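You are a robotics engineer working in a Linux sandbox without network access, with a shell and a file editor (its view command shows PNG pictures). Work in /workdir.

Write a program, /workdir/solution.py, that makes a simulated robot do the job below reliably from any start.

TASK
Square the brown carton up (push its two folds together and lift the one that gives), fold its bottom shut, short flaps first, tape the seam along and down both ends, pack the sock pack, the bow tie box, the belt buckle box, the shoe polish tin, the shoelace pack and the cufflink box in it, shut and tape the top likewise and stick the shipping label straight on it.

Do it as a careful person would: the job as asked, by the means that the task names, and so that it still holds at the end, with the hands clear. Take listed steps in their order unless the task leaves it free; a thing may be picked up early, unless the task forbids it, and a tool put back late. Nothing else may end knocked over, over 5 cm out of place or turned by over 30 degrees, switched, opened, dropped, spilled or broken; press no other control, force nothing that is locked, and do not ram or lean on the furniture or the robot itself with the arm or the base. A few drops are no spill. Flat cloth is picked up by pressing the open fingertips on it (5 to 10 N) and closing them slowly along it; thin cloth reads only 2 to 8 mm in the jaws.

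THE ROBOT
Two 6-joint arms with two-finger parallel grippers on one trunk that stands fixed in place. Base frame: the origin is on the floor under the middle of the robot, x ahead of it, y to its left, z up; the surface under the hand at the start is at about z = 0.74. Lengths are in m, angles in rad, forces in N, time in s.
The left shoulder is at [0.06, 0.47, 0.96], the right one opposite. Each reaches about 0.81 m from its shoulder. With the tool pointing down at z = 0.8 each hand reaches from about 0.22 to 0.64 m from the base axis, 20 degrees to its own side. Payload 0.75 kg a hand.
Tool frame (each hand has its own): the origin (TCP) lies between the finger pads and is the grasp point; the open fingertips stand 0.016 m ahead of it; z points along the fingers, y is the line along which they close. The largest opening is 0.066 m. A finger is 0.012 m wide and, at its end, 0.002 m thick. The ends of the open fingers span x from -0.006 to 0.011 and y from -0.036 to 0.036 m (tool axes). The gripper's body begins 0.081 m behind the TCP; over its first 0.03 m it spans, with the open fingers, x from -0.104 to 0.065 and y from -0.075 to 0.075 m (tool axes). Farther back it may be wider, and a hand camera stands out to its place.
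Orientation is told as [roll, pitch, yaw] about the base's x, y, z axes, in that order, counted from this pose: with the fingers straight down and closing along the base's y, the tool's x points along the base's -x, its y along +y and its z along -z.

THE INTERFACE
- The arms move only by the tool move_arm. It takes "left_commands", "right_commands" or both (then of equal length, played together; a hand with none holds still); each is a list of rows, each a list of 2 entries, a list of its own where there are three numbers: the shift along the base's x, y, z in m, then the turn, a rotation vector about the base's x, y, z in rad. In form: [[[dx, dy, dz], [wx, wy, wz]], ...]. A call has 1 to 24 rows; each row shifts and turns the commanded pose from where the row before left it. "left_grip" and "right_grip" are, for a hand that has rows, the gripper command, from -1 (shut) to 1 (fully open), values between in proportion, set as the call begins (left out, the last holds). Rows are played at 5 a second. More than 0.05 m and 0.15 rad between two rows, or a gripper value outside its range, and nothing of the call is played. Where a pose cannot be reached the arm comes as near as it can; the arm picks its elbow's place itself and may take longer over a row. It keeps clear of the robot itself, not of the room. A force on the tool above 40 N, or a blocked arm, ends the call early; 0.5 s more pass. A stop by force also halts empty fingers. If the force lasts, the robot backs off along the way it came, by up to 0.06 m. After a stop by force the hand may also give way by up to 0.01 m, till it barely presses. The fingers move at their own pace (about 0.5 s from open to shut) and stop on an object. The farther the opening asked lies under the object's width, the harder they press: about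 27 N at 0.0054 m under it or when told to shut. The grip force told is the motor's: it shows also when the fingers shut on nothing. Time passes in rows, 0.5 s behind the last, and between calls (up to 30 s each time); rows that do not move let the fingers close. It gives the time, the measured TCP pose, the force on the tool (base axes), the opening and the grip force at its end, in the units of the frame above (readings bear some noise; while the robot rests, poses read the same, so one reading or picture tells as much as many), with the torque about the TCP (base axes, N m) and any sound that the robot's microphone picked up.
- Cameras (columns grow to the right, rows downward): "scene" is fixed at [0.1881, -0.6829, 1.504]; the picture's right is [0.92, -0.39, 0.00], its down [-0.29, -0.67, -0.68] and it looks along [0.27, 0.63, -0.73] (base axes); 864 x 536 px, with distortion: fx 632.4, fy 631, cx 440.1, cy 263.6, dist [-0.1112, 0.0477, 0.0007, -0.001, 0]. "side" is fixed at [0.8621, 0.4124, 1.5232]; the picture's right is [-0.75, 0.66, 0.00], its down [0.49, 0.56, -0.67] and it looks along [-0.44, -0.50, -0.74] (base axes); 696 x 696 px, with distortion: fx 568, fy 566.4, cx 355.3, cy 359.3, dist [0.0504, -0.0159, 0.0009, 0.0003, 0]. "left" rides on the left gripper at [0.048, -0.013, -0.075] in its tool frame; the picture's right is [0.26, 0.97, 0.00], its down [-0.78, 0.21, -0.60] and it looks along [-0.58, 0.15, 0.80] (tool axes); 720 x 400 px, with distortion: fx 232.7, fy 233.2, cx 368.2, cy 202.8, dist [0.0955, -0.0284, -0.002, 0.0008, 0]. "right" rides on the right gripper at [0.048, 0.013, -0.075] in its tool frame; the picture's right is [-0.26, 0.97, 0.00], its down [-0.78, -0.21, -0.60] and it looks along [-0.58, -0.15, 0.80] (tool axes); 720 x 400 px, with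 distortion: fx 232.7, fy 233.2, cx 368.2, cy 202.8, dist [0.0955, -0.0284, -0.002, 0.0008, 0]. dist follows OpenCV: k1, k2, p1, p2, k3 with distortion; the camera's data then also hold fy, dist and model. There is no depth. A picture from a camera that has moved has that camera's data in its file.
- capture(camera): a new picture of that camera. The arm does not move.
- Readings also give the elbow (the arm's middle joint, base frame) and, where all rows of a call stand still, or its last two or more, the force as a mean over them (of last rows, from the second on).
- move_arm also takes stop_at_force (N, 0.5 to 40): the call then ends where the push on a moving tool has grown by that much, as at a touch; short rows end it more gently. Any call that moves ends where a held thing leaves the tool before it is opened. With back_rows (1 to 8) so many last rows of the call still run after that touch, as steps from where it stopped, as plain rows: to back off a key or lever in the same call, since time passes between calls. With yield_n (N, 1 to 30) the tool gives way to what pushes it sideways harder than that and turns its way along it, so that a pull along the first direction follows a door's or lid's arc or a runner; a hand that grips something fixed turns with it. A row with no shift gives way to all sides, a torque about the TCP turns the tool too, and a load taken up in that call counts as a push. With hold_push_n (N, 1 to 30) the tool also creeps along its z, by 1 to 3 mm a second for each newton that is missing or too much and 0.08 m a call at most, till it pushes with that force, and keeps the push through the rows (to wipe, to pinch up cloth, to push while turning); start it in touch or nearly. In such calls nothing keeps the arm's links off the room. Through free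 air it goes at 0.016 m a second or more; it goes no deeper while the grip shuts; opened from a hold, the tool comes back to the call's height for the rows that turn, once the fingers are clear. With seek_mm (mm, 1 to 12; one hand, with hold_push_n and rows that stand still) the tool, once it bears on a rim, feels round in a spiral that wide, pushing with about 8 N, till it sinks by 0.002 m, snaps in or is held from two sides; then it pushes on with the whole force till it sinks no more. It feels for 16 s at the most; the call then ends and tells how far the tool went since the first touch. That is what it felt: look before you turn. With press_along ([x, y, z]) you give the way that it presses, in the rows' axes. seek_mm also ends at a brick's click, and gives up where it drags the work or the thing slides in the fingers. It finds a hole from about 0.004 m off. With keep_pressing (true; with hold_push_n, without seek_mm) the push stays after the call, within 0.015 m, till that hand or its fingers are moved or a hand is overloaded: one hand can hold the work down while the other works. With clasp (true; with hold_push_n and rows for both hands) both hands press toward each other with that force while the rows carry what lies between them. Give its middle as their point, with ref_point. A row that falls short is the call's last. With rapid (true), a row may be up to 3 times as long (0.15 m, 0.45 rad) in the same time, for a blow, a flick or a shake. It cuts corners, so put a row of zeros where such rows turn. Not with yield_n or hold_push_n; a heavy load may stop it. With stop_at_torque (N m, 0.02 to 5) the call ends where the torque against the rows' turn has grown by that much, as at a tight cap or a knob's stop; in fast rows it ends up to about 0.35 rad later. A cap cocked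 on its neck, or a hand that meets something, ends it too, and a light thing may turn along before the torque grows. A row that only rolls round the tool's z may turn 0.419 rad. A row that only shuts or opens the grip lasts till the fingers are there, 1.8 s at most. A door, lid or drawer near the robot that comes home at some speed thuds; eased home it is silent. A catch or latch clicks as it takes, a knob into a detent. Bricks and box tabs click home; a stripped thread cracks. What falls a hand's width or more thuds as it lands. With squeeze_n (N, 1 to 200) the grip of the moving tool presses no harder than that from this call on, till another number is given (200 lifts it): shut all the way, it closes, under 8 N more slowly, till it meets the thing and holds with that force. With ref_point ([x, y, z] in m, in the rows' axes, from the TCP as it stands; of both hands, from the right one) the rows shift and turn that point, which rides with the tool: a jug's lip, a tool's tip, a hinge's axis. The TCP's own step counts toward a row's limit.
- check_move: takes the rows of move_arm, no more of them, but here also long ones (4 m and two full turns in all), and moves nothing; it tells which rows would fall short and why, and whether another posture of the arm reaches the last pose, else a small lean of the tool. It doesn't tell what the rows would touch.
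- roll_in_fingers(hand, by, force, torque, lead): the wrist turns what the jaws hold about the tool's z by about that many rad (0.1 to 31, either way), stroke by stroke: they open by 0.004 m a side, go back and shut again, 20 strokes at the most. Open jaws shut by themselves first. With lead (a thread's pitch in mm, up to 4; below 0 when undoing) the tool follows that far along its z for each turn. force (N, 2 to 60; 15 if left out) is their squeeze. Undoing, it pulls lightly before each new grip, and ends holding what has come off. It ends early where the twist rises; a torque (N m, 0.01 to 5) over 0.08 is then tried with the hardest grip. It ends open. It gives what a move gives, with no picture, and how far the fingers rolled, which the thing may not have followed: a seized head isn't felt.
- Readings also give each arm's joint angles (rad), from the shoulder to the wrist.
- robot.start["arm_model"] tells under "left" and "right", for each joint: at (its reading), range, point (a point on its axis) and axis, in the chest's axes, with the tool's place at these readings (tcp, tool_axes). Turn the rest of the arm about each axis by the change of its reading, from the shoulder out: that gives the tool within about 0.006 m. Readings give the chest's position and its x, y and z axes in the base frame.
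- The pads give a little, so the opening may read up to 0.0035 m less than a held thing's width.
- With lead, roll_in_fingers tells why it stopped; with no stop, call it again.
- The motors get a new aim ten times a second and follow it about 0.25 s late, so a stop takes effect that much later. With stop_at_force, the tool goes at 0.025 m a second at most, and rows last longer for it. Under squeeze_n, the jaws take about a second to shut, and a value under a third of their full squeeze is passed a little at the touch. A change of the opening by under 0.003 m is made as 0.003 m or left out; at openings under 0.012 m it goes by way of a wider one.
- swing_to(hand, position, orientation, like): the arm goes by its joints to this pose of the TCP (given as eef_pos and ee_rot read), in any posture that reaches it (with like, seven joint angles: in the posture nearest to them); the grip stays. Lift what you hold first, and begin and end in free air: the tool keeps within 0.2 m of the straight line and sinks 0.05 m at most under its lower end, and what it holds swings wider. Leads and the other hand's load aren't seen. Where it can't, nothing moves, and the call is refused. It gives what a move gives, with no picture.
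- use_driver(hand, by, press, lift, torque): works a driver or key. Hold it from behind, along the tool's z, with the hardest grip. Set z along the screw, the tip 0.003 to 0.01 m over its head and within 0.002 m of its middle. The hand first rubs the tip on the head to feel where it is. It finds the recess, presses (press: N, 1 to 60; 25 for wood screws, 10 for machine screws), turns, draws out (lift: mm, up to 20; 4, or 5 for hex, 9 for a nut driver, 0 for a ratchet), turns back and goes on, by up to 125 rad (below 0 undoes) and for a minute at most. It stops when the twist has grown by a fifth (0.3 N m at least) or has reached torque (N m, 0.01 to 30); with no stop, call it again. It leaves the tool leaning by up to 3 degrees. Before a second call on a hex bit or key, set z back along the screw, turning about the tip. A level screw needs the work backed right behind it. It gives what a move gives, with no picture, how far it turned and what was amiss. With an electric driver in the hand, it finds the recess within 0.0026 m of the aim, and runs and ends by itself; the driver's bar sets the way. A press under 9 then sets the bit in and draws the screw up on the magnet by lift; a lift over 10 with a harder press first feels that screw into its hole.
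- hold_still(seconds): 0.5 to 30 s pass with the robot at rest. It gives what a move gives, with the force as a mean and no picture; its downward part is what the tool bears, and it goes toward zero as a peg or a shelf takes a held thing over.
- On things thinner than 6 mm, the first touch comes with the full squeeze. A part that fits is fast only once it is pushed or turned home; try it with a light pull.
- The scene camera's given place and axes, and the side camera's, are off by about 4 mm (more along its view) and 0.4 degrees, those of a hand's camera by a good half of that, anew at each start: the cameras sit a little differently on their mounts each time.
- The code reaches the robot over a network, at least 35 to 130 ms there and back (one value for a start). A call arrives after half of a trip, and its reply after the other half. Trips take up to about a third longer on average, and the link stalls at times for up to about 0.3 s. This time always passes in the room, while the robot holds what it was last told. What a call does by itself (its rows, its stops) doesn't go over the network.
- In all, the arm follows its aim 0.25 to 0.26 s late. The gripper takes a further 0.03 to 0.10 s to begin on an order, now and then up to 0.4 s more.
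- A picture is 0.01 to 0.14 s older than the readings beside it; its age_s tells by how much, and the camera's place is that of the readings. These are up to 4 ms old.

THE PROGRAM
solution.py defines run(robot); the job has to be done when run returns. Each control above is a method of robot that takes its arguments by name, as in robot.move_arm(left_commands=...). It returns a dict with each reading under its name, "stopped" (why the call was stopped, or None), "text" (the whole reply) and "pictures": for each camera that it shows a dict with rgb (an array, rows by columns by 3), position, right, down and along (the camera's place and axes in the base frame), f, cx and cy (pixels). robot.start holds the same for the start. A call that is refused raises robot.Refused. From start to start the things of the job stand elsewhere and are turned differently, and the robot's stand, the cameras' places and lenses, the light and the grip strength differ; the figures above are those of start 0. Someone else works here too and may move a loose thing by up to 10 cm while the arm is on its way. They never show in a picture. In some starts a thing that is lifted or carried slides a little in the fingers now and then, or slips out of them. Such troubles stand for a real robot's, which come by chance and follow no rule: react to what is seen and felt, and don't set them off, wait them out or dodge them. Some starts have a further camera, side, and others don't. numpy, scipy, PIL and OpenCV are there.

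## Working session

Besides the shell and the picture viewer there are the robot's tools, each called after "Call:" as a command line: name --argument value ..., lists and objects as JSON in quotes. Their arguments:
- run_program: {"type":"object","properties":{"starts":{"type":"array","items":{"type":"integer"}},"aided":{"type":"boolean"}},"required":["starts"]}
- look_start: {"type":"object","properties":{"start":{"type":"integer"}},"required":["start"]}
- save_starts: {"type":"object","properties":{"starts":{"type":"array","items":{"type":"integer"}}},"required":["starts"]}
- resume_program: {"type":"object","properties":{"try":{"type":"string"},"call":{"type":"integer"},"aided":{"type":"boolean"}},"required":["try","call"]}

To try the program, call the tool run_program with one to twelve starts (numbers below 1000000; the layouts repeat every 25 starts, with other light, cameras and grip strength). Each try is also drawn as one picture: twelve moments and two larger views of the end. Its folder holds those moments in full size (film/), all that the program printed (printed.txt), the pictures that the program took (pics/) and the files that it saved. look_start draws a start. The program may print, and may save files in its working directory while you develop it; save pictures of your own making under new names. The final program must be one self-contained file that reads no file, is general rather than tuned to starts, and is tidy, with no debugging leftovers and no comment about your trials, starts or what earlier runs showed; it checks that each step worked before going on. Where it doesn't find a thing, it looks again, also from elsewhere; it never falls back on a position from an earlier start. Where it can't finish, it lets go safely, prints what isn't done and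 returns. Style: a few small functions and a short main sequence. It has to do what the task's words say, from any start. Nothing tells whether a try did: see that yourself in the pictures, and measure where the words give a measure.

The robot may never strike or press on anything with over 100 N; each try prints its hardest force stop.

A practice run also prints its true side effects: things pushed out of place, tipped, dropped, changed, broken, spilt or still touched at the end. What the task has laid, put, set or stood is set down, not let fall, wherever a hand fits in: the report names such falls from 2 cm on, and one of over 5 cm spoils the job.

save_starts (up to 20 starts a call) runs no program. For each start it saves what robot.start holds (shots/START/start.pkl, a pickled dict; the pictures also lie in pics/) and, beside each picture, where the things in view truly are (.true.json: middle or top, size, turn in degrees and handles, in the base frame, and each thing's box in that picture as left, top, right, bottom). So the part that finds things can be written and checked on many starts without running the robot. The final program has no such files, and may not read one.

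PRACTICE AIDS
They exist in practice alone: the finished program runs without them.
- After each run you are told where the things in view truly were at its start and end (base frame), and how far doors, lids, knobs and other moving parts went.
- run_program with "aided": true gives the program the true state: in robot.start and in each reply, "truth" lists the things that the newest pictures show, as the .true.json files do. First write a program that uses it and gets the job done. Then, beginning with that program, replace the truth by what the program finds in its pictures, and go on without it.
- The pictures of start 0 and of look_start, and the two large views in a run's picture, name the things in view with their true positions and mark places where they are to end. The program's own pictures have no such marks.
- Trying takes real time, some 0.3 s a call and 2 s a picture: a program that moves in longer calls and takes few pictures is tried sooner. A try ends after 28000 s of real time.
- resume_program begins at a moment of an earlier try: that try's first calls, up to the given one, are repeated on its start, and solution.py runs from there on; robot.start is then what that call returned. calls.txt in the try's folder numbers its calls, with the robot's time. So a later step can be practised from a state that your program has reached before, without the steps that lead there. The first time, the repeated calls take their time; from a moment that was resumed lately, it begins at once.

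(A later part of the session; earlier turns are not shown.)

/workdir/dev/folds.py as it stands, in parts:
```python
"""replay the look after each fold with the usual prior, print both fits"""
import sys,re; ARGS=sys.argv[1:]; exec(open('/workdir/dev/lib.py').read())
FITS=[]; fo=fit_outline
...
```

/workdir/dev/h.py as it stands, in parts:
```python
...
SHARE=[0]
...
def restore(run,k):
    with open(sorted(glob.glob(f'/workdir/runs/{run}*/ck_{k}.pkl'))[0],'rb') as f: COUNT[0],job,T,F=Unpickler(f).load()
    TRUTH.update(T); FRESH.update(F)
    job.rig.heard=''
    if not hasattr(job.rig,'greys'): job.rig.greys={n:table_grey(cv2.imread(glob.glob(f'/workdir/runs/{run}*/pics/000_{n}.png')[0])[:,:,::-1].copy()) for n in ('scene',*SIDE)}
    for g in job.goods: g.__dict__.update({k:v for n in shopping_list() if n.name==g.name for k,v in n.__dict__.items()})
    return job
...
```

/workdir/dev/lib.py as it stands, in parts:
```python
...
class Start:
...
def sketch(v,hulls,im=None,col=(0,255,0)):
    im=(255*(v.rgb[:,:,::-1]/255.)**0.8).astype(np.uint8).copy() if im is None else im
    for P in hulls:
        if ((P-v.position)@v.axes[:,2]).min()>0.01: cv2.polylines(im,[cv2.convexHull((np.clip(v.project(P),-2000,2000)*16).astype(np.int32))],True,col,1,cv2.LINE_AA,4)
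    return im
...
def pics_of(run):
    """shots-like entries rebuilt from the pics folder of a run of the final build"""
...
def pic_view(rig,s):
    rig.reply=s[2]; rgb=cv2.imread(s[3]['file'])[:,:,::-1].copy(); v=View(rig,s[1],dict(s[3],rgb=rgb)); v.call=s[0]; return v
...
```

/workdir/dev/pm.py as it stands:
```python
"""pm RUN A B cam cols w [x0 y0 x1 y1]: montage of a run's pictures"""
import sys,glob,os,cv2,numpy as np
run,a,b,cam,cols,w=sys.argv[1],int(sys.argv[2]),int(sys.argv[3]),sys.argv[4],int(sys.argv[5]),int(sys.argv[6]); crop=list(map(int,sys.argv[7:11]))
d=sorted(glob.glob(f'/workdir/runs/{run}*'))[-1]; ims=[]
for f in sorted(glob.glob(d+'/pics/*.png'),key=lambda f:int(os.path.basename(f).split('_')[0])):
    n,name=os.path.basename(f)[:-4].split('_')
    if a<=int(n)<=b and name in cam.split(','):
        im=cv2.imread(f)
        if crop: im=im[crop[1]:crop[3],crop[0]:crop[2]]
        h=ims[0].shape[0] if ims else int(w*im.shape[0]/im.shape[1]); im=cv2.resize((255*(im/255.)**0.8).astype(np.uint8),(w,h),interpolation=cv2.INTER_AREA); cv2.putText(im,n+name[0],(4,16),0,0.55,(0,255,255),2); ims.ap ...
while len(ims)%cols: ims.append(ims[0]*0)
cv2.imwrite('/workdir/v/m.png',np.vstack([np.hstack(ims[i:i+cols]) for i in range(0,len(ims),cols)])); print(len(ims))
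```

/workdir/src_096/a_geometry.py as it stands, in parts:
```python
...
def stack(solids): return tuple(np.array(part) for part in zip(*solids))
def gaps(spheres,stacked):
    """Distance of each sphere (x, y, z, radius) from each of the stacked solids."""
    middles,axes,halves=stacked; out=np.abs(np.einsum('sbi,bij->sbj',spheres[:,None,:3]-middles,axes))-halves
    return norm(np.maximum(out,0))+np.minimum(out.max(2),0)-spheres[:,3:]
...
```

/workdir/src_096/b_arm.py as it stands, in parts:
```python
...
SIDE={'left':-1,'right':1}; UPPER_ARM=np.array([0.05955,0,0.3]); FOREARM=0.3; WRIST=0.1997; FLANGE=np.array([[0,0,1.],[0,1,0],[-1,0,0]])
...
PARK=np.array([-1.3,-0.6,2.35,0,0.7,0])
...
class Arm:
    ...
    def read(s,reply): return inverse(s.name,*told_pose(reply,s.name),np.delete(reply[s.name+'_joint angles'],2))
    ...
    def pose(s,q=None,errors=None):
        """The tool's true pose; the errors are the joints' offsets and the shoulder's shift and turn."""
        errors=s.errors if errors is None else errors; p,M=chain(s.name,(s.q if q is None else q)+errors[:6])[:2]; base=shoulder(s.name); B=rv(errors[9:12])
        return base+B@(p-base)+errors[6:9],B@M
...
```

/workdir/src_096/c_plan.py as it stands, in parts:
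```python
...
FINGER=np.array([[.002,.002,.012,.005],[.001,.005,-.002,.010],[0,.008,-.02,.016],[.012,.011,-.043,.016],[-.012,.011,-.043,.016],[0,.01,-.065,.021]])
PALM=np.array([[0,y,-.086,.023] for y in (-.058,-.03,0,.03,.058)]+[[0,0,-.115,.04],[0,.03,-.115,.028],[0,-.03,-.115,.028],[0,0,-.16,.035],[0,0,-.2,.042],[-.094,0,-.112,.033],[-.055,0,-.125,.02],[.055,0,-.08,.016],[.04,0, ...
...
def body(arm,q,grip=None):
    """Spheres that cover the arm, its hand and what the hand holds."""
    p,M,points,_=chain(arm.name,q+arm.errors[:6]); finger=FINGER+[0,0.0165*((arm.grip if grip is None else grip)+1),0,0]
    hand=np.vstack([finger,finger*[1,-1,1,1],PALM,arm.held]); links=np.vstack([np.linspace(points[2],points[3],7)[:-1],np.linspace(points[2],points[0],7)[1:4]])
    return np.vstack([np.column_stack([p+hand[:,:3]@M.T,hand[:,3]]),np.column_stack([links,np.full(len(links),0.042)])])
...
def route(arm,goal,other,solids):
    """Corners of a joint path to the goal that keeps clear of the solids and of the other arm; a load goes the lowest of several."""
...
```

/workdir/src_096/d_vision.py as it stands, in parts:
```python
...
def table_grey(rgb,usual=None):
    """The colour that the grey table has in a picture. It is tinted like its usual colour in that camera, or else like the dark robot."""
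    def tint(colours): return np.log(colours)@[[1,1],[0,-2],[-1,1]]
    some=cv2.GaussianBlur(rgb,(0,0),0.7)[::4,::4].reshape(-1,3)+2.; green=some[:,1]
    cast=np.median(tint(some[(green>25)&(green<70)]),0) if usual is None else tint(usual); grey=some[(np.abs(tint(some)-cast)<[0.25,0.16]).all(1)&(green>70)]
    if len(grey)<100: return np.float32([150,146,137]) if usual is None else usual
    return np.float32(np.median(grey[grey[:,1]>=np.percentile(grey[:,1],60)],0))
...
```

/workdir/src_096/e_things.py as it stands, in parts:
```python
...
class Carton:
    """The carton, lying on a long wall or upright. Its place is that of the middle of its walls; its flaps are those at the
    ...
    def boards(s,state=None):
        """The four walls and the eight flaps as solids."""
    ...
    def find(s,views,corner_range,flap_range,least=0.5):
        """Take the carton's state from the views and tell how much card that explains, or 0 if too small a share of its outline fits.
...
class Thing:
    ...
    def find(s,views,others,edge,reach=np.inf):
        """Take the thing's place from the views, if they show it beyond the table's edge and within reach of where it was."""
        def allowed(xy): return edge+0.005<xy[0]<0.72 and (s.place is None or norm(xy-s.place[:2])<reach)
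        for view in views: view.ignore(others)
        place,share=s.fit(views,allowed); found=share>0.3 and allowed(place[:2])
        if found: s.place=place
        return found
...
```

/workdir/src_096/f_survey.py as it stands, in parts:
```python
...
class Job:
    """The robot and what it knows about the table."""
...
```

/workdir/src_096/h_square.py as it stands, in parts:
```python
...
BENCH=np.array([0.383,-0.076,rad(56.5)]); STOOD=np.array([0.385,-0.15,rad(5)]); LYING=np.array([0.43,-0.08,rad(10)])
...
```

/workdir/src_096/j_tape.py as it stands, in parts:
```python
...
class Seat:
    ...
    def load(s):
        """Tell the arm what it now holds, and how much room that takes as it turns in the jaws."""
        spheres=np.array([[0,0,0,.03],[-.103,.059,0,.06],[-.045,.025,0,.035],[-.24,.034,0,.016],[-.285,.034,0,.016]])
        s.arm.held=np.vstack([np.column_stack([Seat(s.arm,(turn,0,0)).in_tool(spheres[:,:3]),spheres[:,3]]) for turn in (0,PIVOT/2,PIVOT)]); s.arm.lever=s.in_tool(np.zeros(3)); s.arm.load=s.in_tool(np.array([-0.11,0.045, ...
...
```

```bash
cd /workdir; grep -n '!!' runs/097_start219/log.txt | grep -v 'snap' | cut -c1-260 | head; echo; ./rows 097_start215 345 376 | grep -v ' m l '; echo; ./rows 097_start222 495 530 | grep -v ' m l '
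```

```text
924:   !! 712 ['stopped in row 2 (left hand): the force on the tool passed its limit at 43 N (the readings are from after the stop); the commanded pose is now the measured one']
1421:1093 !! refused swing_to it found no way there; nothing moved

345 m r at [.589 -.377 1.132] err [33 -183 -13] w .0217 F [-11.9, .9, -7.2]
346 m r at [.551 -.196 1.145] err [-4 -1 -1] w .0217 F [-14.6, -4.3, -1.7]
347 capture scene
348 capture left
## 348 seat [.187 -.002 .002] .57
349 m r at [.551 -.198 1.097] err [-4 -2 0] w .0217 F [-13.1, -5.5, -9.3]
350 m r at [.551 -.196 1.066] err [-4 0 2] w .0217 F [1.5, 2.8, -.9]
351 m r at [.546 -.192 1.055] err [0 -2 -9] w .0217 F [15.6, 6.2, -1.2]
353 m r at [.542 -.19 1.057] err [-1 -2 -7] w .0217 F [16.1, 4.9, -1.3]
354 m r at [.539 -.187 1.058] err [-1 -2 -6] w .0217 F [17.3, 4.8, -1.4]
355 m r at [.538 -.186 1.059] err [1 -3 -5] push [-1.1 .8 0.] w .0218 F [18.3, 4.0, -2.0]
356 m r at [.534 -.183 1.061] err [0 -2 -3] push [-2.2 1.5 0.] w .022 F [18.3, 3.3, -1.6]
## 356 feel_wall -.12749999999999997 0s
357 m r at [.529 -.179 1.062] err [-1 -1 -2] push [-3.3 2.3 0.] w .0223 F [17.6, 3.2, -1.2]
358 m r at [.527 -.176 1.062] err [0 0 -2] push [-3.3 2.3 0.] w .0226 F [19.0, 2.2, -1.2]
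## 358 feel_wall -.11949999999999997 0s
359 m r at [.525 -.175 1.07] err [-1 2 -2] push [-3.3 2.3 0.] w .023 F [5.6, -1.5, -1.2]
360 m r at [.524 -.175 1.078] err [-1 1 -2] push [-3.3 2.3 0.] w .023 F [5.3, -1.9, -1.0]
 rip
361 m r at [.523 -.175 1.084] err [-2 1 -4] push [-3.3 2.3 0.] w .023 F [4.6, -2.5, -9.8]
362 m r at [.523 -.175 1.091] err [-2 -1 -5] push [-3.3 2.3 0.] w .023 F [5.8, -2.8, -1.6]
363 m r at [.522 -.176 1.098] err [-1 -2 -6] push [-3.3 2.3 0.] w .023 F [6.2, -3.2, -1.1]
 rip
364 m r at [.522 -.175 1.109] err [-3 0 -2] push [-3.3 2.3 0.] w .0231 F [-9.9, -8.7, -1.8]
365 m r at [.524 -.175 1.113] err [-3 2 -5] push [-3. 2.1 0.] w .0231 F [-1.7, -7.5, -1.7]
366 m r at [.529 -.179 1.122] err [-1 -1 -4] push [-.8 .6 0.] w .0227 F [-13.0, -6.9, -11.9]
367 m r at [.53 -.181 1.133] err [1 -3 -3] w .0219 F [-13.7, -6.4, -11.3]
368 m r at [.524 -.179 1.133] err [-1 -4 -3] w .0219 F [16.8, 5.9, 2.9]
369 m r at [.523 -.178 1.134] err [-2 -3 -2] w .0219 F [2.6, -.9, -6.8]
370 m r at [.527 -.184 1.126] err [3 -10 -2] push [-0. -0. -6.] w .0219 F [13.1, 2.2, 2.8]
 rip
371 m r at [.527 -.185 1.122] err [3 -11 -3] push [-0. -0. -6.] w .0219 F [5.3, -2.3, 1.5]
372 m r at [.516 -.171 1.102] err [11 -9 -20] push [-0. -0. -6.] w .0232 F [2.2, 3.8, .4]
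 rip
373 m r at [.499 -.163 1.095] err [12 -14 -15] push [-0. -0. -6.] w .025 F [21.4, 1.0, -.9]
374 m r at [.479 -.149 1.104] err [10 -13 -8] push [-0. -0. -6.] w .0282 F [23.5, 1.2, -.8]
## 374 roll_up False 0s
376 m r at [.478 -.156 1.151] err [-1 -7 -3] w .0218 F [-11.4, -7.0, -11.9]

495 m r at [.442 -.516 .765] err [0 2 -1] w .0529 F [-5.9, 1.5, 2.5]
496 m r at [.441 -.519 .766] err [0 -1 0] w .0529 F [5.2, -2.6, -7.0]
497 m r at [.441 -.517 .766] err [-1 1 0] w .0529 F [-1.1, 2.5, 3.6]
498 m r at [.441 -.517 .766] err [-1 1 0] w .0217 F [.2, 2.1, 3.3]
499 m r at [.443 -.52 .846] err [1 -1 0] w .0217 F [7.3, -.3, -11.2]
500 m r at [.378 -.457 .904] err [-3 2 2] w .0217 F [6.5, -2.5, -8.1]
501 m r at [.574 -.2 1.181] err [-5 2 1] w .0217 F [-14.1, -3.2, -1.1]
502 m r at [.563 -.187 1.148] err [-3 0 3] w .0217 F [-15.4, -4.8, -11.4]
503 capture scene
504 capture left
## 504 seat [.264 -.002 .006] .44
505 m r at [.56 -.191 1.101] err [-3 1 4] w .0217 F [-17.4, -7.5, -12.5]
506 m r at [.562 -.19 1.062] err [-1 2 -2] w .0217 F [19.4, 7.0, .3]
507 m r at [.555 -.19 1.062] err [1 -3 -2] w .0217 F [18.3, 6.5, -.4]
509 m r at [.55 -.185 1.064] err [-1 0 0] w .0217 F [17.8, 5.6, -.1]
510 m r at [.548 -.183 1.063] err [1 0 -1] w .0217 F [18.3, 6.0, -.8]
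511 m r at [.546 -.184 1.064] err [2 -3 0] push [-1.1 .7 0.] w .0217 F [19.8, 4.6, .1]
512 m r at [.543 -.184 1.064] err [2 -5 1] push [-2.3 1.4 0.] w .0218 F [2.3, 4.4, .0]
513 m r at [.538 -.177 1.064] err [1 -1 1] push [-3.4 2.1 0.] w .0221 F [2.0, 3.5, .2]
## 513 feel_wall -.12349999999999997 0s
514 m r at [.535 -.177 1.065] err [2 -2 1] push [-3.4 2.1 0.] w .0224 F [2.7, 1.8, -.6]
## 514 feel_wall -.11949999999999997 0s
515 m r at [.532 -.174 1.075] err [-1 0 3] push [-3.4 2.1 0.] w .0227 F [-1.8, -6.7, -1.7]
 rip
516 m r at [.532 -.174 1.084] err [-1 1 4] push [-3.4 2.1 0.] w .0227 F [-9.0, -9.8, -1.9]
517 m r at [.532 -.174 1.091] err [0 0 3] push [-3.4 2.1 0.] w .0227 F [-6.5, -9.3, -11.7]
 rip
518 m r at [.534 -.174 1.091] err [2 0 -5] push [-3.4 2.1 0.] w .0227 F [-1.0, -1.0, -1.4]
519 m r at [.533 -.175 1.099] err [2 -2 -4] push [-3.4 2.1 0.] w .0227 F [-6.6, -9.4, -11.9]
520 m r at [.532 -.175 1.106] err [2 -2 -5] push [-3.4 2.1 0.] w .0227 F [-3.6, -7.8, -12.1]
 rip
521 m r at [.531 -.175 1.123] err [-1 -2 5] push [-3.1 1.9 0.] w .0227 F [-1.5, -1.2, -11.7]
522 m r at [.531 -.173 1.129] err [-1 1 3] push [-.9 .5 0.] w .0224 F [-13.5, -8.8, -1.8]
 rip
523 m r at [.529 -.169 1.134] err [-4 5 -2] w .0216 F [-15.3, -7.5, -13.0]
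524 m r at [.528 -.171 1.134] err [0 -1 -2] w .0217 F [14.7, 4.1, .3]
525 m r at [.528 -.171 1.138] err [0 -1 2] w .0217 F [18.9, 8.6, 5.8]
526 m r at [.527 -.172 1.132] err [1 -2 3] push [-0. -0. -6.] w .0217 F [14.9, 5.4, 9.5]
527 m r at [.526 -.172 1.131] err [0 -2 0] push [-0. -0. -6.] w .0217 F [-.2, -1.0, -1.4]
528 m r at [.522 -.17 1.131] err [14 -11 -1] push [-0. -0. -6.] w .0217 F [-12.2, -5.6, -7.9]
 !! 528 ['stopped in row 2 (left hand): the force on the tool passed its limit at 40 N (the readings are from after the stop); the commanded pose is n
## 528 roll_up False 0s
530 m r at [.522 -.171 1.194] err [0 -1 12] w .0217 F [.1, .4, -1.1]
```

```bash
cd /workdir; python3 dev/pm.py 096_start213 690 800 scene,left 6 270; sed -n 725,790p runs/096_start213/calls.txt | awk '{printf "%s:%s:%s ",$1,$2,substr($4,1,1)}'; ls runs/096_start213/pics | grep png | awk -F_ '$1>=735 && $1<=800' | tr '\n' ' '
```

```text
24
725:1481.7:m 726:1482.5:m 727:1483.4:m 728:1484.2:m 729:1486.0:m 730:1487.9:m 731:1489.5:m 732:1494.4:m 733:1497.5:m 734:1497.6:c 735:1497.8:c 736:1497.9:c 737:1503.7:m 738:1506.2:m 739:1507.8:m 740:1509.0:m 741:1510.7:m 742:1512.3:m 743:1518.0:m 744:1519.8:m 745:1522.3:m 746:1527.8:m 747:1530.2:m 748:1530.4:c 749:1533.5:m 750:1533.6:c 751:1539.2:m 752:1541.8:m 753:1547.3:m 754:1548.7:m 755:1548.8:c 756:1554.1:m 757:1554.3:c 758:1559.8:m 759:1559.9:c 760:1569.9:m 761:1572.3:m 762:1572.5:c 763:1575.5:m 764:1575.6:c 765:1581.2:m 766:1584.0:m 767:1589.6:m 768:1591.0:m 769:1591.1:c 770:1596.5:m 771:1596.7:c 772:1602.2:m 773:1602.3:c 774:1608.6:m 775:1608.7:c 776:1608.8:c 777:1609.0:c 778:1613.0:m 779:1613.8:m 780:1615.6:m 781:1620.6:m 782:1621.5:m 783:1622.3:m 784:1623.1:m 785:1625.1:m 786:1630.6:m 787:1632.8:m 788:1634.8:m 789:1635.9:m 790:1636.7:m 738_scene.png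 739_left.png 740_right.png 749_left.png 750_scene.png 752_left.png 754_left.png 756_left.png 758_left.png 774_scene.png 775_left.png 776_right.png 788_left.png 790_left.png 795_right.png 797_right.png 799_scene.png 
```

View /workdir/v/m.png

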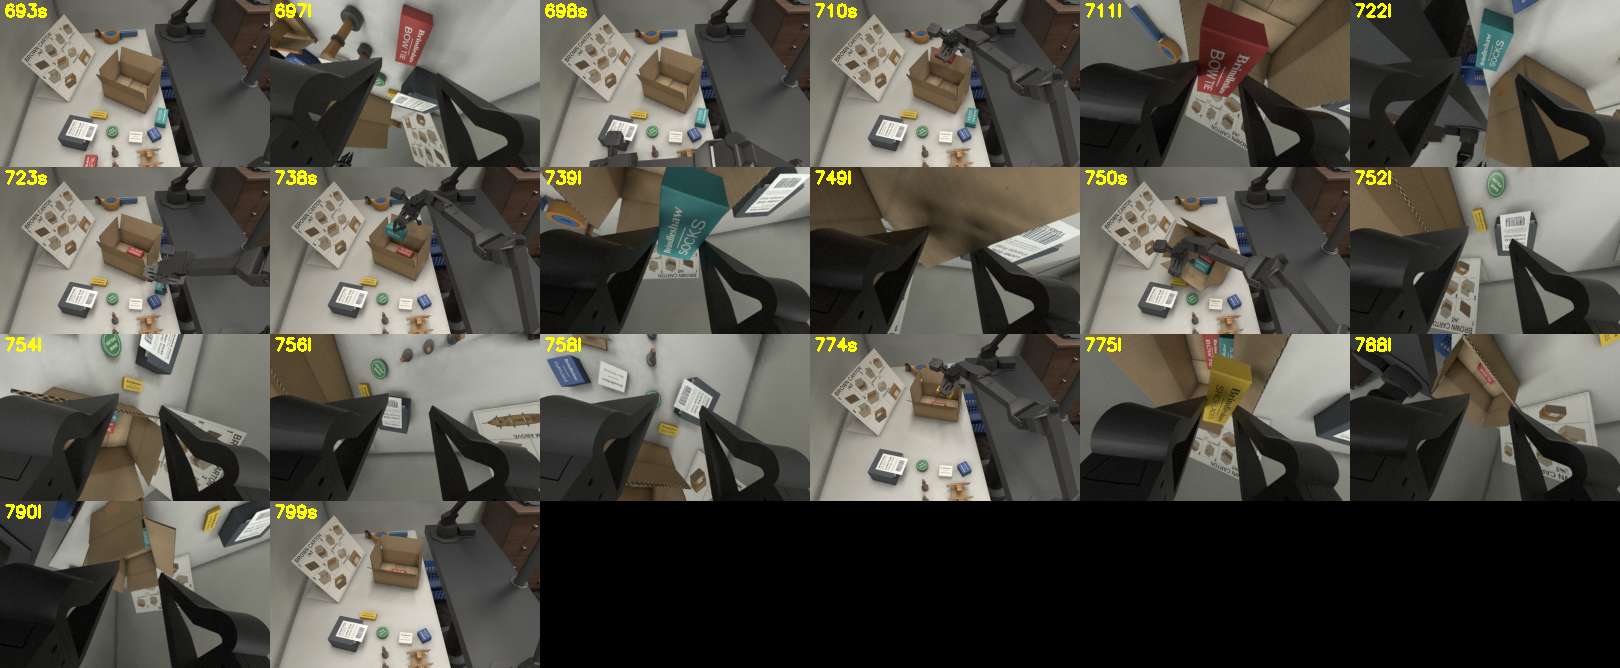

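```bash
cd /workdir; cat > /tmp/a.py <<'E'
exec(open('/workdir/dev/lib.py').read())
S=pics_of('096_start213'); job=Job(Start(0)); rig=job.rig
rig.left.errors,rig.right.errors,rig.scene_errors=pickle.load(open('/tmp/err213.pkl','rb'))
d=sorted(glob.glob('/workdir/runs/096_start213*'))[-1]
rig.greys={n:table_grey(cv2.imread(glob.glob(d+f'/pics/000_{n}.png')[0])[:,:,::-1].copy()) for n in ('scene',*SIDE)}
box=Carton(BENCH,True,True); box.flaps[:]=[-18,0,-18,0]
idx={(s[0]):k for k,s in enumerate(S)}
k=idx[693]; views=[pic_view(rig,s) for s in S[k-4:k+1] if s[1]!='scene' or s[0]==693]
print(box.find(views,6,20),box.place,box.flaps,np.degrees(box.corner))
for n in (710,738):
    b=copy.deepcopy(box); k=idx[n]; print(n,b.find([pic_view(rig,s) for s in S[k:k+3]],0.1,0.1),b.place,b.flaps)
ims=[]
for n in (738,750,739,749):
    v=pic_view(rig,S[idx[n]]); ims.append(cv2.resize(sketch(v,list(map(corners,box.boards()))),(800,480)))
    if v.name=='left':
        q=rig.left.read(S[idx[n]][2]); p,M=rig.left.pose(q); print(n,p,M.round(2),q.round(2),'gap',gaps(body(rig.left,q,0.5),stack(box.boards())).min())
for n in (752,754,756,758):
    q=rig.left.read(S[idx[n]][2]); p,M=rig.left.pose(q); print(n,p,'gap',gaps(body(rig.left,q,0.5),stack(box.boards())).min())
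cv2.imwrite('/workdir/v/m.png',np.vstack([np.hstack(ims[:2]),np.hstack(ims[2:])]))
pickle.dump((box.place,box.flaps),open('/tmp/box213.pkl','wb'))
E
python3 /tmp/a.py; sed -n 700,726p runs/096_start213/calls.txt | awk '{printf "%s:%s:%s ",$1,$2,substr($4,1,1)}'
```

```text
157506.38 [ 0.389 -0.076  0.967] [-16.892   1.225 -16.271   1.84 ] 92.00759389734621
710 41201.887 [ 0.389 -0.075  0.969] [-16.884   1.225 -16.269   1.831]
738 0 [ 0.389 -0.076  0.967] [-16.892   1.225 -16.271   1.84 ]
739 [ 0.403 -0.05   0.998] [[-0.65  0.52  0.55]
 [ 0.51  0.84 -0.19]
 [-0.56  0.16 -0.81]] [ 1.13  0.64  0.94 -0.46  1.09  0.64] gap 0.07388392865215883
749 [0.561 0.059 0.857] [[-0.88  0.24  0.41]
 [ 0.22  0.97 -0.11]
 [-0.43 -0.   -0.9 ]] [ 0.75  0.89  0.89 -0.23  0.93  0.62] gap 0.006694430059624713
752 [0.516 0.166 0.985] gap 0.13402577947505173
754 [0.45  0.06  0.983] gap 0.039796165054018715
756 [0.523 0.288 0.983] gap 0.2310501937444186
758 [0.505 0.158 0.976] gap 0.07912016340442787
700:1436.7:c 701:1442.6:m 702:1444.6:m 703:1445.6:m 704:1447.2:m 705:1450.2:m 706:1452.1:m 707:1454.2:m 708:1456.4:m 709:1456.6:c 710:1456.7:c 711:1459.5:m 712:1459.6:c 713:1463.6:m 714:1463.7:c 715:1467.5:m 716:1467.6:c 717:1471.1:m 718:1471.2:c 719:1475.2:m 720:1477.0:m 721:1477.8:m 722:1478.8:m 723:1479.6:m 724:1480.7:m 725:1481.7:m 726:1482.5:m 
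```

View /workdir/v/m.png

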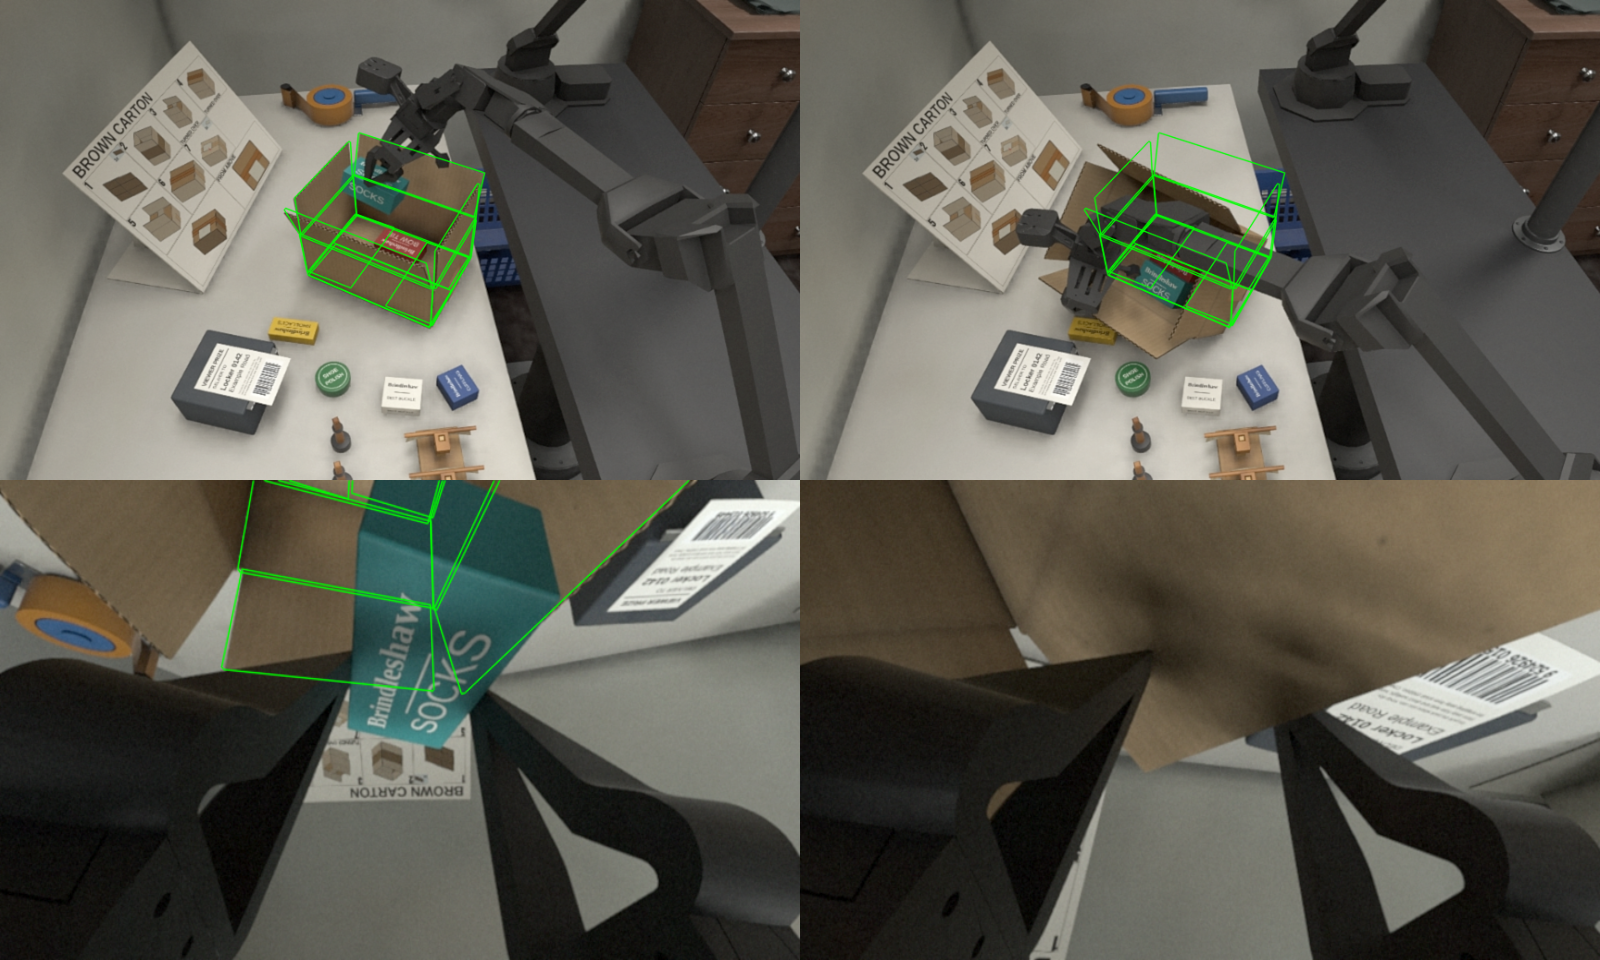

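```bash
cd /workdir; cat > /tmp/a.py <<'E'
exec(open('/workdir/dev/lib.py').read())
S=pics_of('096_start213'); job=Job(Start(0)); rig=job.rig
rig.left.errors,rig.right.errors,rig.scene_errors=pickle.load(open('/tmp/err213.pkl','rb'))
d=sorted(glob.glob('/workdir/runs/096_start213*'))[-1]
rig.greys={n:table_grey(cv2.imread(glob.glob(d+f'/pics/000_{n}.png')[0])[:,:,::-1].copy()) for n in ('scene',*SIDE)}
box=Carton(BENCH,True,True); box.place,box.flaps=pickle.load(open('/tmp/box213.pkl','rb'))
idx={(s[0]):k for k,s in enumerate(S)}
for n,m in ((698,1),(710,1),(723,1),(738,1),(738,2)):
    b=copy.deepcopy(box); k=idx[n]; print(n,b.find([pic_view(rig,s) for s in S[k:k+m]],4,10,0.2),b.place,b.flaps,SHARE)
true=b
left=rig.left; rig.right.q=PARK; left.q=left.read(S[idx[739]][2]); goal=left.read(S[idx[749]][2]); left.grip=0.5
way=route(left,goal,rig.right,box.boards()); print(np.round(way,2))
for a,c in zip([left.q]+way,way):
    for q in np.linspace(a,c,8): print(left.pose(q)[0].round(3),gaps(body(left,q),stack(box.boards())).min().round(3),gaps(body(left,q),stack(true.boards())).min().round(3))
ims=[cv2.resize(sketch(pic_view(rig,S[idx[n]]),list(map(corners,box.boards())))[80:420,250:650],(560,476)) for n in (710,723,738)]
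cv2.imwrite('/workdir/v/m.png',np.hstack(ims))
E
python3 /tmp/a.py
```

```text
698 29283.59 [ 0.389 -0.074  0.966] [-15.562   1.225 -18.06    1.186] [np.float64(0.9298245614035088)]
710 25637.727 [ 0.389 -0.074  0.966] [-15.605   1.225 -18.012   1.169] [np.float64(0.8944099378881988)]
723 24667.47 [ 0.389 -0.074  0.966] [-15.852   1.225 -18.022   1.126] [np.float64(0.8520710059171598)]
738 19741.273 [ 0.389 -0.074  0.967] [-15.708   1.225 -17.954   1.037] [np.float64(0.9025974025974026)]
738 0 [ 0.389 -0.076  0.967] [-16.892   1.225 -16.271   1.84 ] [np.float64(0.12087912087912088)]
[[ 0.72  0.8   0.9  -0.42  0.92  0.53]
 [ 0.75  0.89  0.89 -0.23  0.93  0.62]]
[ 0.403 -0.05   0.998] 0.074 0.074
[ 0.434 -0.036  0.987] 0.049 0.049
[ 0.464 -0.019  0.977] 0.035 0.035
[ 0.494 -0.001  0.966] 0.018 0.018
[0.522 0.02  0.955] 0.015 0.015
[0.549 0.042 0.945] 0.03 0.03
[0.575 0.066 0.934] 0.048 0.048
[0.6   0.092 0.923] 0.061 0.061
[0.6   0.092 0.923] 0.061 0.061
[0.595 0.087 0.913] 0.052 0.052
[0.59  0.082 0.903] 0.044 0.044
[0.584 0.077 0.894] 0.036 0.036
[0.579 0.072 0.884] 0.028 0.028
[0.573 0.068 0.875] 0.02 0.02
[0.567 0.063 0.866] 0.013 0.013
[0.561 0.059 0.857] 0.007 0.007
```

```bash
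cd /workdir; cat >> /tmp/a.py <<'E'
for a,c in zip([left.q]+way,way):
    for q in np.linspace(a,c,8):
        G=gaps(body(left,q),stack(box.boards())); i,j=np.unravel_index(G.argmin(),G.shape); print(i,j,G.min().round(3),'fingers',G[:12].min().round(3))
print(len(FINGER),PALM)
E
python3 /tmp/a.py | tail -32; cat src/a_geometry.py | head -60; python3 dev/pm.py 096_start213 852 966 left 6 270
```

```text
[0.567 0.063 0.866] 0.013 0.013
[0.561 0.059 0.857] 0.007 0.007
0 7 0.074 fingers 0.074
0 7 0.049 fingers 0.049
0 7 0.035 fingers 0.035
6 7 0.018 fingers 0.018
7 7 0.015 fingers 0.015
8 7 0.03 fingers 0.03
12 7 0.048 fingers 0.052
12 7 0.061 fingers 0.08
12 7 0.061 fingers 0.08
12 7 0.052 fingers 0.072
12 7 0.044 fingers 0.064
12 7 0.036 fingers 0.057
12 7 0.028 fingers 0.05
12 7 0.02 fingers 0.044
12 7 0.013 fingers 0.039
12 7 0.007 fingers 0.035
6 [[ 0.    -0.058 -0.086  0.023]
 [ 0.    -0.03  -0.086  0.023]
 [ 0.     0.    -0.086  0.023]
 [ 0.     0.03  -0.086  0.023]
 [ 0.     0.058 -0.086  0.023]
 [ 0.     0.    -0.115  0.04 ]
 [ 0.     0.03  -0.115  0.028]
 [ 0.    -0.03  -0.115  0.028]
 [ 0.     0.    -0.16   0.035]
 [ 0.     0.    -0.2    0.042]
 [-0.094  0.    -0.112  0.033]
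 [-0.055  0.    -0.125  0.02 ]
 [ 0.055  0.    -0.08   0.016]
 [ 0.04   0.    -0.095  0.016]]
"""Set up a folding carton, tape its bottom, pack it, tape its top and label it.

Poses are pairs (position, axes) in the base frame, solids are triples (middle, axes, half sizes), and a place is
x, y and a heading on the table. Both arms and the cameras are first calibrated on the flat carton's outline.
"""
import contextlib
import copy
import cv2
import numpy as np
from scipy import ndimage
from scipy.optimize import least_squares, minimize
from scipy.spatial.transform import Rotation
SECTION='Geometry'
X,Y,Z=np.eye(3); NO_PUSH=np.zeros(3); DOWN=np.diag([-1.,1,-1]); TABLE=0.74; rad=np.radians
class Trouble(Exception):
    """Something that keeps a step from being done."""
class Unreachable(Trouble):
    """A pose or a way that an arm cannot take."""
def rx(a): c,s=np.cos(a),np.sin(a); return np.array([[1,0,0],[0,c,-s],[0,s,c]])
def ry(a): c,s=np.cos(a),np.sin(a); return np.array([[c,0,s],[0,1,0],[-s,0,c]])
def rz(a): c,s=np.cos(a),np.sin(a); return np.array([[c,-s,0],[s,c,0],[0,0,1]])
def rv(vector): return Rotation.from_rotvec(vector).as_matrix()
def turn_of(M): return Rotation.from_matrix(M).as_rotvec()
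def norm(v): return np.linalg.norm(v,axis=-1)
def unit(v): return np.asarray(v,float)/norm(v)
def ramp(x,zero,one): return np.clip((x-zero)/(one-zero),0,1)
def wrap(angle,period=2*np.pi): return (angle+period/2)%period-period/2
def spot(place,height=0): return np.array([place[0],place[1],TABLE+height])
def tool(z,y):
    """Axes with the given z and a y as near as may be to the given one."""
    z=unit(z); y=unit(y-z*np.dot(y,z)); return np.column_stack([np.cross(y,z),y,z])
def up(pose,height): return pose[0]+Z*height,pose[1]
def block(low,high): return np.add(low,high)/2,np.eye(3),np.subtract(high,low)/2
def corners(solid): return solid[0]+CORNERS*solid[2]@solid[1].T
def stack(solids): return tuple(np.array(part) for part in zip(*solids))
def gaps(spheres,stacked):
    """Distance of each sphere (x, y, z, radius) from each of the stacked solids."""
    middles,axes,halves=stacked; out=np.abs(np.einsum('sbi,bij->sbj',spheres[:,None,:3]-middles,axes))-halves
    return norm(np.maximum(out,0))+np.minimum(out.max(2),0)-spheres[:,3:]
def apart(spheres,others): return (norm(spheres[:,None,:3]-others[:,:3])-spheres[:,3:]-others[:,3]).min()
def footing(solid,others):
    """Distance of a solid's footprint from some upright solids."""
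    grid=np.array([[x,y,0] for x in np.linspace(-1,1,5) for y in np.linspace(-1,1,5)]); points=spot(solid[0],0.003)+grid*solid[2]@solid[1].T
    return gaps(np.column_stack([points,np.zeros(len(points))]),stack(others)).min()
12
```

View /workdir/v/m.png

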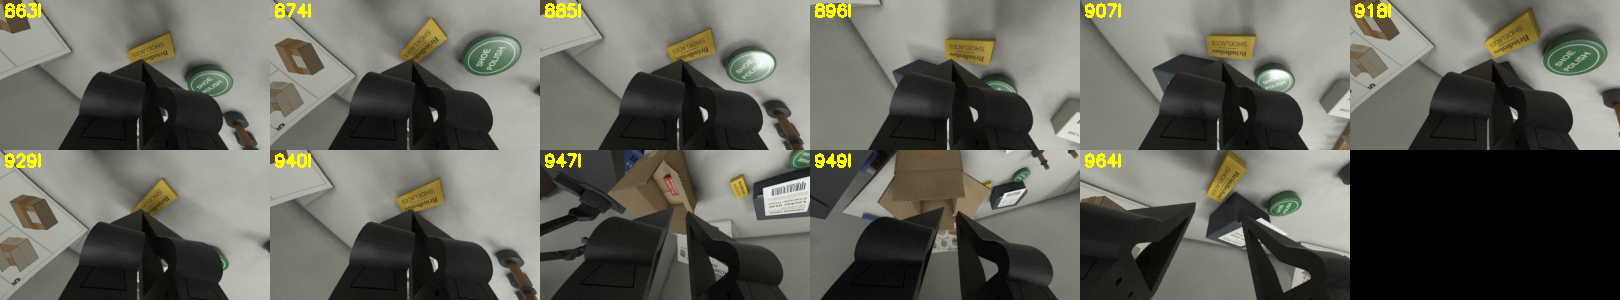

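```bash
cd /workdir; sed -n 808,930p runs/096_start213/calls.txt | awk '{printf "%s:%s:%s ",$1,$2,substr($4,1,1)}'
```

```text
808:1669.6:m 809:1669.7:c 810:1675.3:m 811:1676.9:m 812:1677.0:c 813:1687.1:m 814:1689.0:m 815:1690.9:m 816:1692.1:m 817:1693.1:m 818:1694.0:m 819:1694.8:m 820:1695.8:m 821:1696.6:m 822:1698.0:m 823:1698.2:c 824:1698.3:c 825:1700.9:m 826:1702.3:m 827:1703.6:m 828:1704.7:m 829:1705.5:m 830:1706.4:m 831:1707.4:m 832:1708.2:m 833:1709.6:m 834:1709.8:c 835:1709.9:c 836:1712.2:m 837:1713.6:m 838:1714.9:m 839:1716.0:m 840:1716.8:m 841:1717.6:m 842:1718.6:m 843:1719.4:m 844:1720.9:m 845:1721.0:c 846:1721.1:c 847:1723.9:m 848:1725.3:m 849:1726.6:m 850:1727.7:m 851:1728.5:m 852:1729.3:m 853:1730.3:m 854:1731.2:m 855:1732.7:m 856:1732.8:c 857:1732.9:c 858:1735.1:m 859:1735.9:m 860:1737.1:m 861:1738.1:m 862:1738.9:m 863:1739.8:m 864:1740.9:m 865:1741.7:m 866:1743.1:m 867:1743.2:c 868:1743.3:c 869:1746.4:m 870:1747.8:m 871:1749.0:m 872:1750.1:m 873:1750.9:m 874:1751.7:m 875:1752.7:m 876:1753.5:m 877:1755.0:m 878:1755.1:c 879:1755.2:c 880:1758.0:m 881:1759.9:m 882:1761.1:m 883:1762.2:m 884:1763.0:m 885:1763.8:m 886:1764.8:m 887:1765.7:m 888:1767.1:m 889:1767.2:c 890:1767.3:c 891:1769.8:m 892:1770.8:m 893:1772.0:m 894:1773.1:m 895:1773.9:m 896:1774.7:m 897:1775.7:m 898:1776.5:m 899:1778.1:m 900:1778.3:c 901:1778.4:c 902:1780.4:m 903:1782.1:m 904:1787.6:m 905:1789.6:m 906:1794.3:m 907:1794.5:c 908:1798.3:m 909:1798.5:c 910:1804.0:m 911:1805.5:m 912:1811.0:m 913:1812.5:m 914:1812.6:c 915:1817.3:m 916:1817.4:c 917:1822.9:m 918:1824.5:m 919:1824.6:c 920:1829.2:m 921:1834.8:m 922:1836.3:m 923:1837.7:m 924:1837.8:c 925:1838.0:c 926:1839.8:m 927:1840.6:m 928:1841.5:m 929:1842.3:m 930:1843.3:m 
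```

```bash
cd /workdir; for f in $(grep -l 'free_up True' runs/09*/log.txt runs/08*/log.txt); do echo $f; grep -n -B14 -A6 'free_up True' $f | grep -E 'push \[.*-5\.|free_up|pack|box |tin' | cut -d' ' -f1-30 | tr -s ' ' | sed 's/ rot \[[^]]*\]//; s/ q \[.*//' | cut -c1-120 | head -14; done | head -120
```

```text
runs/091_start105/log.txt
175-## 145 put_aside True shoelace pack 10s
182-152 m l at [0.58 0.018 0.777] err [-1 1 -2] push [-0. 0. -5.] w 0.0
183-153 m l at [0.581 0.017 0.777] err [0 0 0] push [-0. 0. -5.] w 0.0
184-154 m l at [0.571 0.027 0.777] err [ 0 -1 0] push [-1.4 1.4 -5. ] w 0.0
185-155 m l at [0.571 0.027 0.777] err [0 0 0] push [-1.4 1.4 -5. ] w 0.0
188:## 156 free_up True belt buckle box 1s
191-## 158 belt buckle box True 0.61 0.4s [0.576 0.021 0.066] ERR [ 0 -1] -0
runs/091_start108/log.txt
880-671 m l at [0.385 0.201 0.776] err [-4 3 -4] push [ 0. 0. -5.] w 0.0
881-672 m l at [0.387 0.2 0.775] err [-2 2 0] push [ 0. 0. -5.] w 0.0
882-673 m l at [0.407 0.2 0.776] err [ 4 -4 0] push [ 1.8 0.8 -5. ] w 0.0
883-674 m l at [0.407 0.2 0.776] err [ 4 -4 0] push [ 1.8 0.8 -5. ] w 0.0
884-675 m l at [0.405 0.207 0.832] err [2 3 2] push [0. 0. 0.] w 0.0
886:## 675 free_up True belt buckle box 1s
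889-## 677 belt buckle box True 0.60 0.4s [0.418 0.197 2.458] ERR [ 2 -3] 1
892-680 s l at [0.419 0.146 0.898] err [-2 2 1] push [0. 0. 0.] w 0.0657
runs/091_start109/log.txt
238-## 198 put_aside True bow tie box 7s
245-205 m l at [ 0.497 -0.09 0.777] err [ 1 -1 0] push [-0. 0. -5.] w 0.0
246-206 m l at [ 0.498 -0.09 0.776] err [ 1 -1 0] push [-0. 0. -5.] w 0.0
247-207 m l at [ 0.489 -0.065 0.776] err [1 3 0] push [-0.8 1.8 -5. ] w 0.0
248-208 m l at [ 0.481 -0.045 0.777] err [2 2 0] push [-0.8 1.8 -5. ] w 0.0
249-209 m l at [ 0.481 -0.045 0.776] err [1 3 0] push [-0.8 1.8 -5. ] w 0.0
250-210 m l at [ 0.481 -0.044 0.825] err [ 1 3 -1] push [0. 0. 0.] w 0.0
252:## 210 free_up True shoelace pack 2s
255-## 212 shoelace pack True 0.89 0.2s [ 0.482 -0.05 0.408] ERR [-2 -4] -1
256-213 m l at [ 0.481 -0.045 0.826] err [2 3 0] push [0. 0. 0.] w 0.0659
runs/091_start110/log.txt
149-## 124 put_aside True sock pack 9s
150-## 124 free_up False shoelace pack 1s
157-131 m l at [0.566 0.04 0.773] err [ 1 3 -2] push [-0. -0. -5.] w 0.0
158-132 m l at [0.566 0.04 0.773] err [2 2 0] push [-0. -0. -5.] w 0.0
159-133 m l at [0.548 0.018 0.773] err [-6 -9 0] push [-1.4 -1.4 -5. ] w 0.0
160-134 m l at [0.547 0.018 0.773] err [-7 -8 0] push [-1.4 -1.4 -5. ] w 0.0
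163:## 135 free_up True shoelace pack 1s
166-## 137 shoelace pack True 0.86 0.2s [0.549 0.008 1.191] ERR [-5 -9] -2
runs/091_start111/log.txt
807-611 m l at [ 0.397 -0.054 1. ] err [1 3 1] push [0. 0. 0.] w 0.0644
808-## 611 set_down True sock pack 0s
809-612 m l at [ 0.396 -0.055 1.007] err [1 3 8] push [0. 0. 0.] w 0.0
814-617 m l at [0.606 0.274 0.771] err [-2 4 -5] push [ 0. 0. -5.] w 0.0
815-618 m l at [0.608 0.273 0.771] err [0 3 0] push [ 0. 0. -5.] w 0.0
816-619 m l at [0.63 0.27 0.771] err [ 1 -8 0] push [ 1.8 0.8 -5. ] w 0.0 q
817-620 m l at [0.649 0.282 0.771] err [ 0 -5 0] push [ 1.8 0.8 -5. ] w 0.0
818-621 m l at [0.65 0.283 0.771] err [ 0 -5 0] push [ 1.8 0.8 -5. ] w 0.0
819-622 m l at [0.651 0.293 0.826] err [2 6 0] push [0. 0. 0.] w 0.0
821:## 622 free_up True shoelace pack 1s
824-## 624 shoelace pack True 0.78 0.2s [ 0.652 0.285 -0.01 ] ERR [ 0 -4] -1
runs/091_start116/log.txt
927-710 m l at [0.38 0.186 0.779] err [-1 4 -1] push [-0. 0. -5.] w 0.0
928-711 m l at [0.381 0.186 0.778] err [0 3 0] push [-0. 0. -5.] w 0.0
929-712 m l at [0.366 0.178 0.779] err [ 0 -5 0] push [-2. 0. -5.] w 0.0
930-713 m l at [0.363 0.179 0.779] err [-3 -4 0] push [-2. 0. -5.] w 0.0
933:## 714 free_up True belt buckle box 2s
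936-## 716 belt buckle box True 0.65 0.4s [0.369 0.178 4.613] ERR [-1 -6] -2
runs/091_start121/log.txt
102-## 85 bow tie box True 0.89 0.2s [0.437 0.145 1.515] ERR [-5 0] 3
108-91 m l at [0.427 0.145 0.78 ] err [-3 1 -2] push [-0. 0. -5.] w 0.0
109-92 m l at [0.429 0.144 0.78 ] err [-1 0 0] push [-0. 0. -5.] w 0.0
110-93 m l at [0.419 0.142 0.78 ] err [ 4 -2 1] push [-2. 0. -5.] w 0.0
111-94 m l at [0.414 0.143 0.78 ] err [-1 -1 0] push [-2. 0. -5.] w 0.0
112-95 m l at [0.414 0.142 0.833] err [ 0 -1 1] push [0. 0. 0.] w 0.0
114:## 95 free_up True bow tie box 1s
117-## 97 bow tie box True 0.89 0.2s [0.424 0.143 1.475] ERR [-5 0] 1
runs/091_start126/log.txt
749-561 m l at [ 0.391 -0.057 0.997] err [-3 2 -2] push [0. 0. 0.] w 0.0641
750-## 561 set_down True sock pack 0s
756-567 m l at [0.551 0.127 0.775] err [-3 2 -1] push [-0. 0. -5.] w 0.0
757-568 m l at [0.551 0.126 0.774] err [-3 2 0] push [-0. 0. -5.] w 0.0
758-569 m l at [0.544 0.128 0.775] err [5 3 1] push [-2. 0. -5.] w 0.0
759-570 m l at [0.526 0.127 0.775] err [2 2 0] push [-2. 0. -5.] w 0.0
760-571 m l at [0.525 0.127 0.775] err [1 2 0] push [-2. 0. -5.] w 0.0
763:## 572 free_up True shoelace pack 1s
766-## 574 shoelace pack True 0.86 0.2s [0.532 0.124 1.911] ERR [ 2 -5] -1
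runs/095_start1002/log.txt
245-204 m r at [ 0.573 -0.153 0.781] err [ 0 -3 0] push [-1.4 1.4 -5. ] w 0.0 q
246-205 m r at [ 0.556 -0.133 0.781] err [-1 -1 0] push [-1.4 1.4 -5. ] w 0.0
247-206 m r at [ 0.539 -0.116 0.781] err [-1 0 0] push [-1.4 1.4 -5. ] w 0.0
248-207 m r at [ 0.522 -0.098 0.781] err [-1 1 0] push [-1.4 1.4 -5. ] w 0.0 q
249-208 m r at [ 0.51 -0.085 0.781] err [ 5 -3 0] push [-1.4 1.4 -5. ] w 0.0
250-209 m r at [ 0.489 -0.063 0.781] err [0 2 0] push [-1.4 1.4 -5. ] w 0.0
251-210 m r at [ 0.473 -0.049 0.782] err [ 1 -1 0] push [-1.4 1.4 -5. ] w 0.0
252-211 m r at [ 0.455 -0.031 0.782] err [0 0 0] push [-1.4 1.4 -5. ] w 0.0
253-212 m r at [ 0.437 -0.014 0.782] err [-1 0 0] push [-1.4 1.4 -5. ] w 0.0
254-213 m r at [ 0.437 -0.014 0.782] err [-1 0 0] push [-1.4 1.4 -5. ] w 0.0 q
255-214 m r at [ 0.432 -0.012 0.831] err [-6 2 1] push [0. 0. 0.] w 0.0
258-216 m r at [ 0.142 -0.754 1.028] err [-3 1 -1] push [0. 0. 0.] w 0.0
259:## 216 free_up True belt buckle box 3s
262-## 218 belt buckle box True 0.70 0.4s [ 0.448 -0.012 1.106] ERR [-2 -1] -1
runs/095_start1003/log.txt
995-## 754 belt buckle box True 0.91 0.4s [0.371 0.113 1.529] ERR [ 3 -9] 2
1001-760 m l at [0.378 0.112 0.777] err [-1 1 -3] push [ 0. 0. -5.] w 0.0
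1002-761 m l at [0.378 0.112 0.777] err [-1 1 0] push [ 0. 0. -5.] w 0.0
1003-762 m l at [0.388 0.12 0.777] err [ 0 -1 0] push [ 1.4 1.4 -5. ] w 0.0
1004-763 m l at [0.389 0.121 0.777] err [ 0 -1 0] push [ 1.4 1.4 -5. ] w 0.0
1007:## 764 free_up True belt buckle box 1s
1010-## 766 belt buckle box True 0.71 0.4s [0.382 0.122 1.476] ERR [ 3 -9] -2
1012-768 m l at [0.5 0.25 1.051] err [-1 -1 -2] push [0. 0. 0.] w 0.0659
runs/095_start1007/log.txt
210-175 m r at [ 0.594 -0.033 0.797] err [ 3 -5 3] push [0. 0. 0.] w 0.0
212-177 m r at [ 0.592 -0.029 0.772] err [ 1 -2 -3] push [ 0. -0. -5.] w 0.0
213-178 m r at [ 0.592 -0.028 0.771] err [ 2 -1 0] push [ 0. -0. -5.] w 0.0
214-179 m r at [ 0.593 -0.039 0.771] err [-6 7 0] push [ 0.8 -1.8 -5. ] w 0.0 q
215-180 m r at [ 0.605 -0.063 0.771] err [-1 1 0] push [ 0.8 -1.8 -5. ] w 0.0 q
216-181 m r at [ 0.613 -0.082 0.771] err [-1 1 0] push [ 0.8 -1.8 -5. ] w 0.0 q
217-182 m r at [ 0.613 -0.082 0.771] err [-1 1 0] push [ 0.8 -1.8 -5. ] w 0.0 q
221-185 m r at [ 0.378 -0.75 1.055] err [235 21 18] push [0. 0. 0.] w 0.0
223:## 186 free_up True shoelace pack 2s
226-## 188 shoelace pack True 0.71 0.2s [ 0.621 -0.08 1.436] ERR [4 2] -4
229-191 m r at [ 0.582 -0.123 0.836] err [-3 2 3] push [0. 0. 0.] w 0.0659
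runs/095_start1012/log.txt
944-## 722 set_down True cufflink box 0s
950-728 m l at [0.519 0.03 0.778] err [0 2 0] push [-0. 0. -5.] w 0.0
951-729 m l at [0.519 0.029 0.778] err [1 1 0] push [-0. 0. -5.] w 0.0
952-730 m l at [0.513 0.039 0.778] err [ 0 -2 0] push [-0.8 1.8 -5. ] w 0.0
953-731 m l at [0.513 0.04 0.778] err [ 0 -2 0] push [-0.8 1.8 -5. ] w 0.0
954-732 m l at [0.514 0.045 0.826] err [ 1 3 -1] push [0. 0. 0.] w 0.0
956:## 732 free_up True shoe polish tin 1s
959-## 734 shoe polish tin True 0.86 0.2s [0.515 0.035 0.081] ERR [4 1] -0
```

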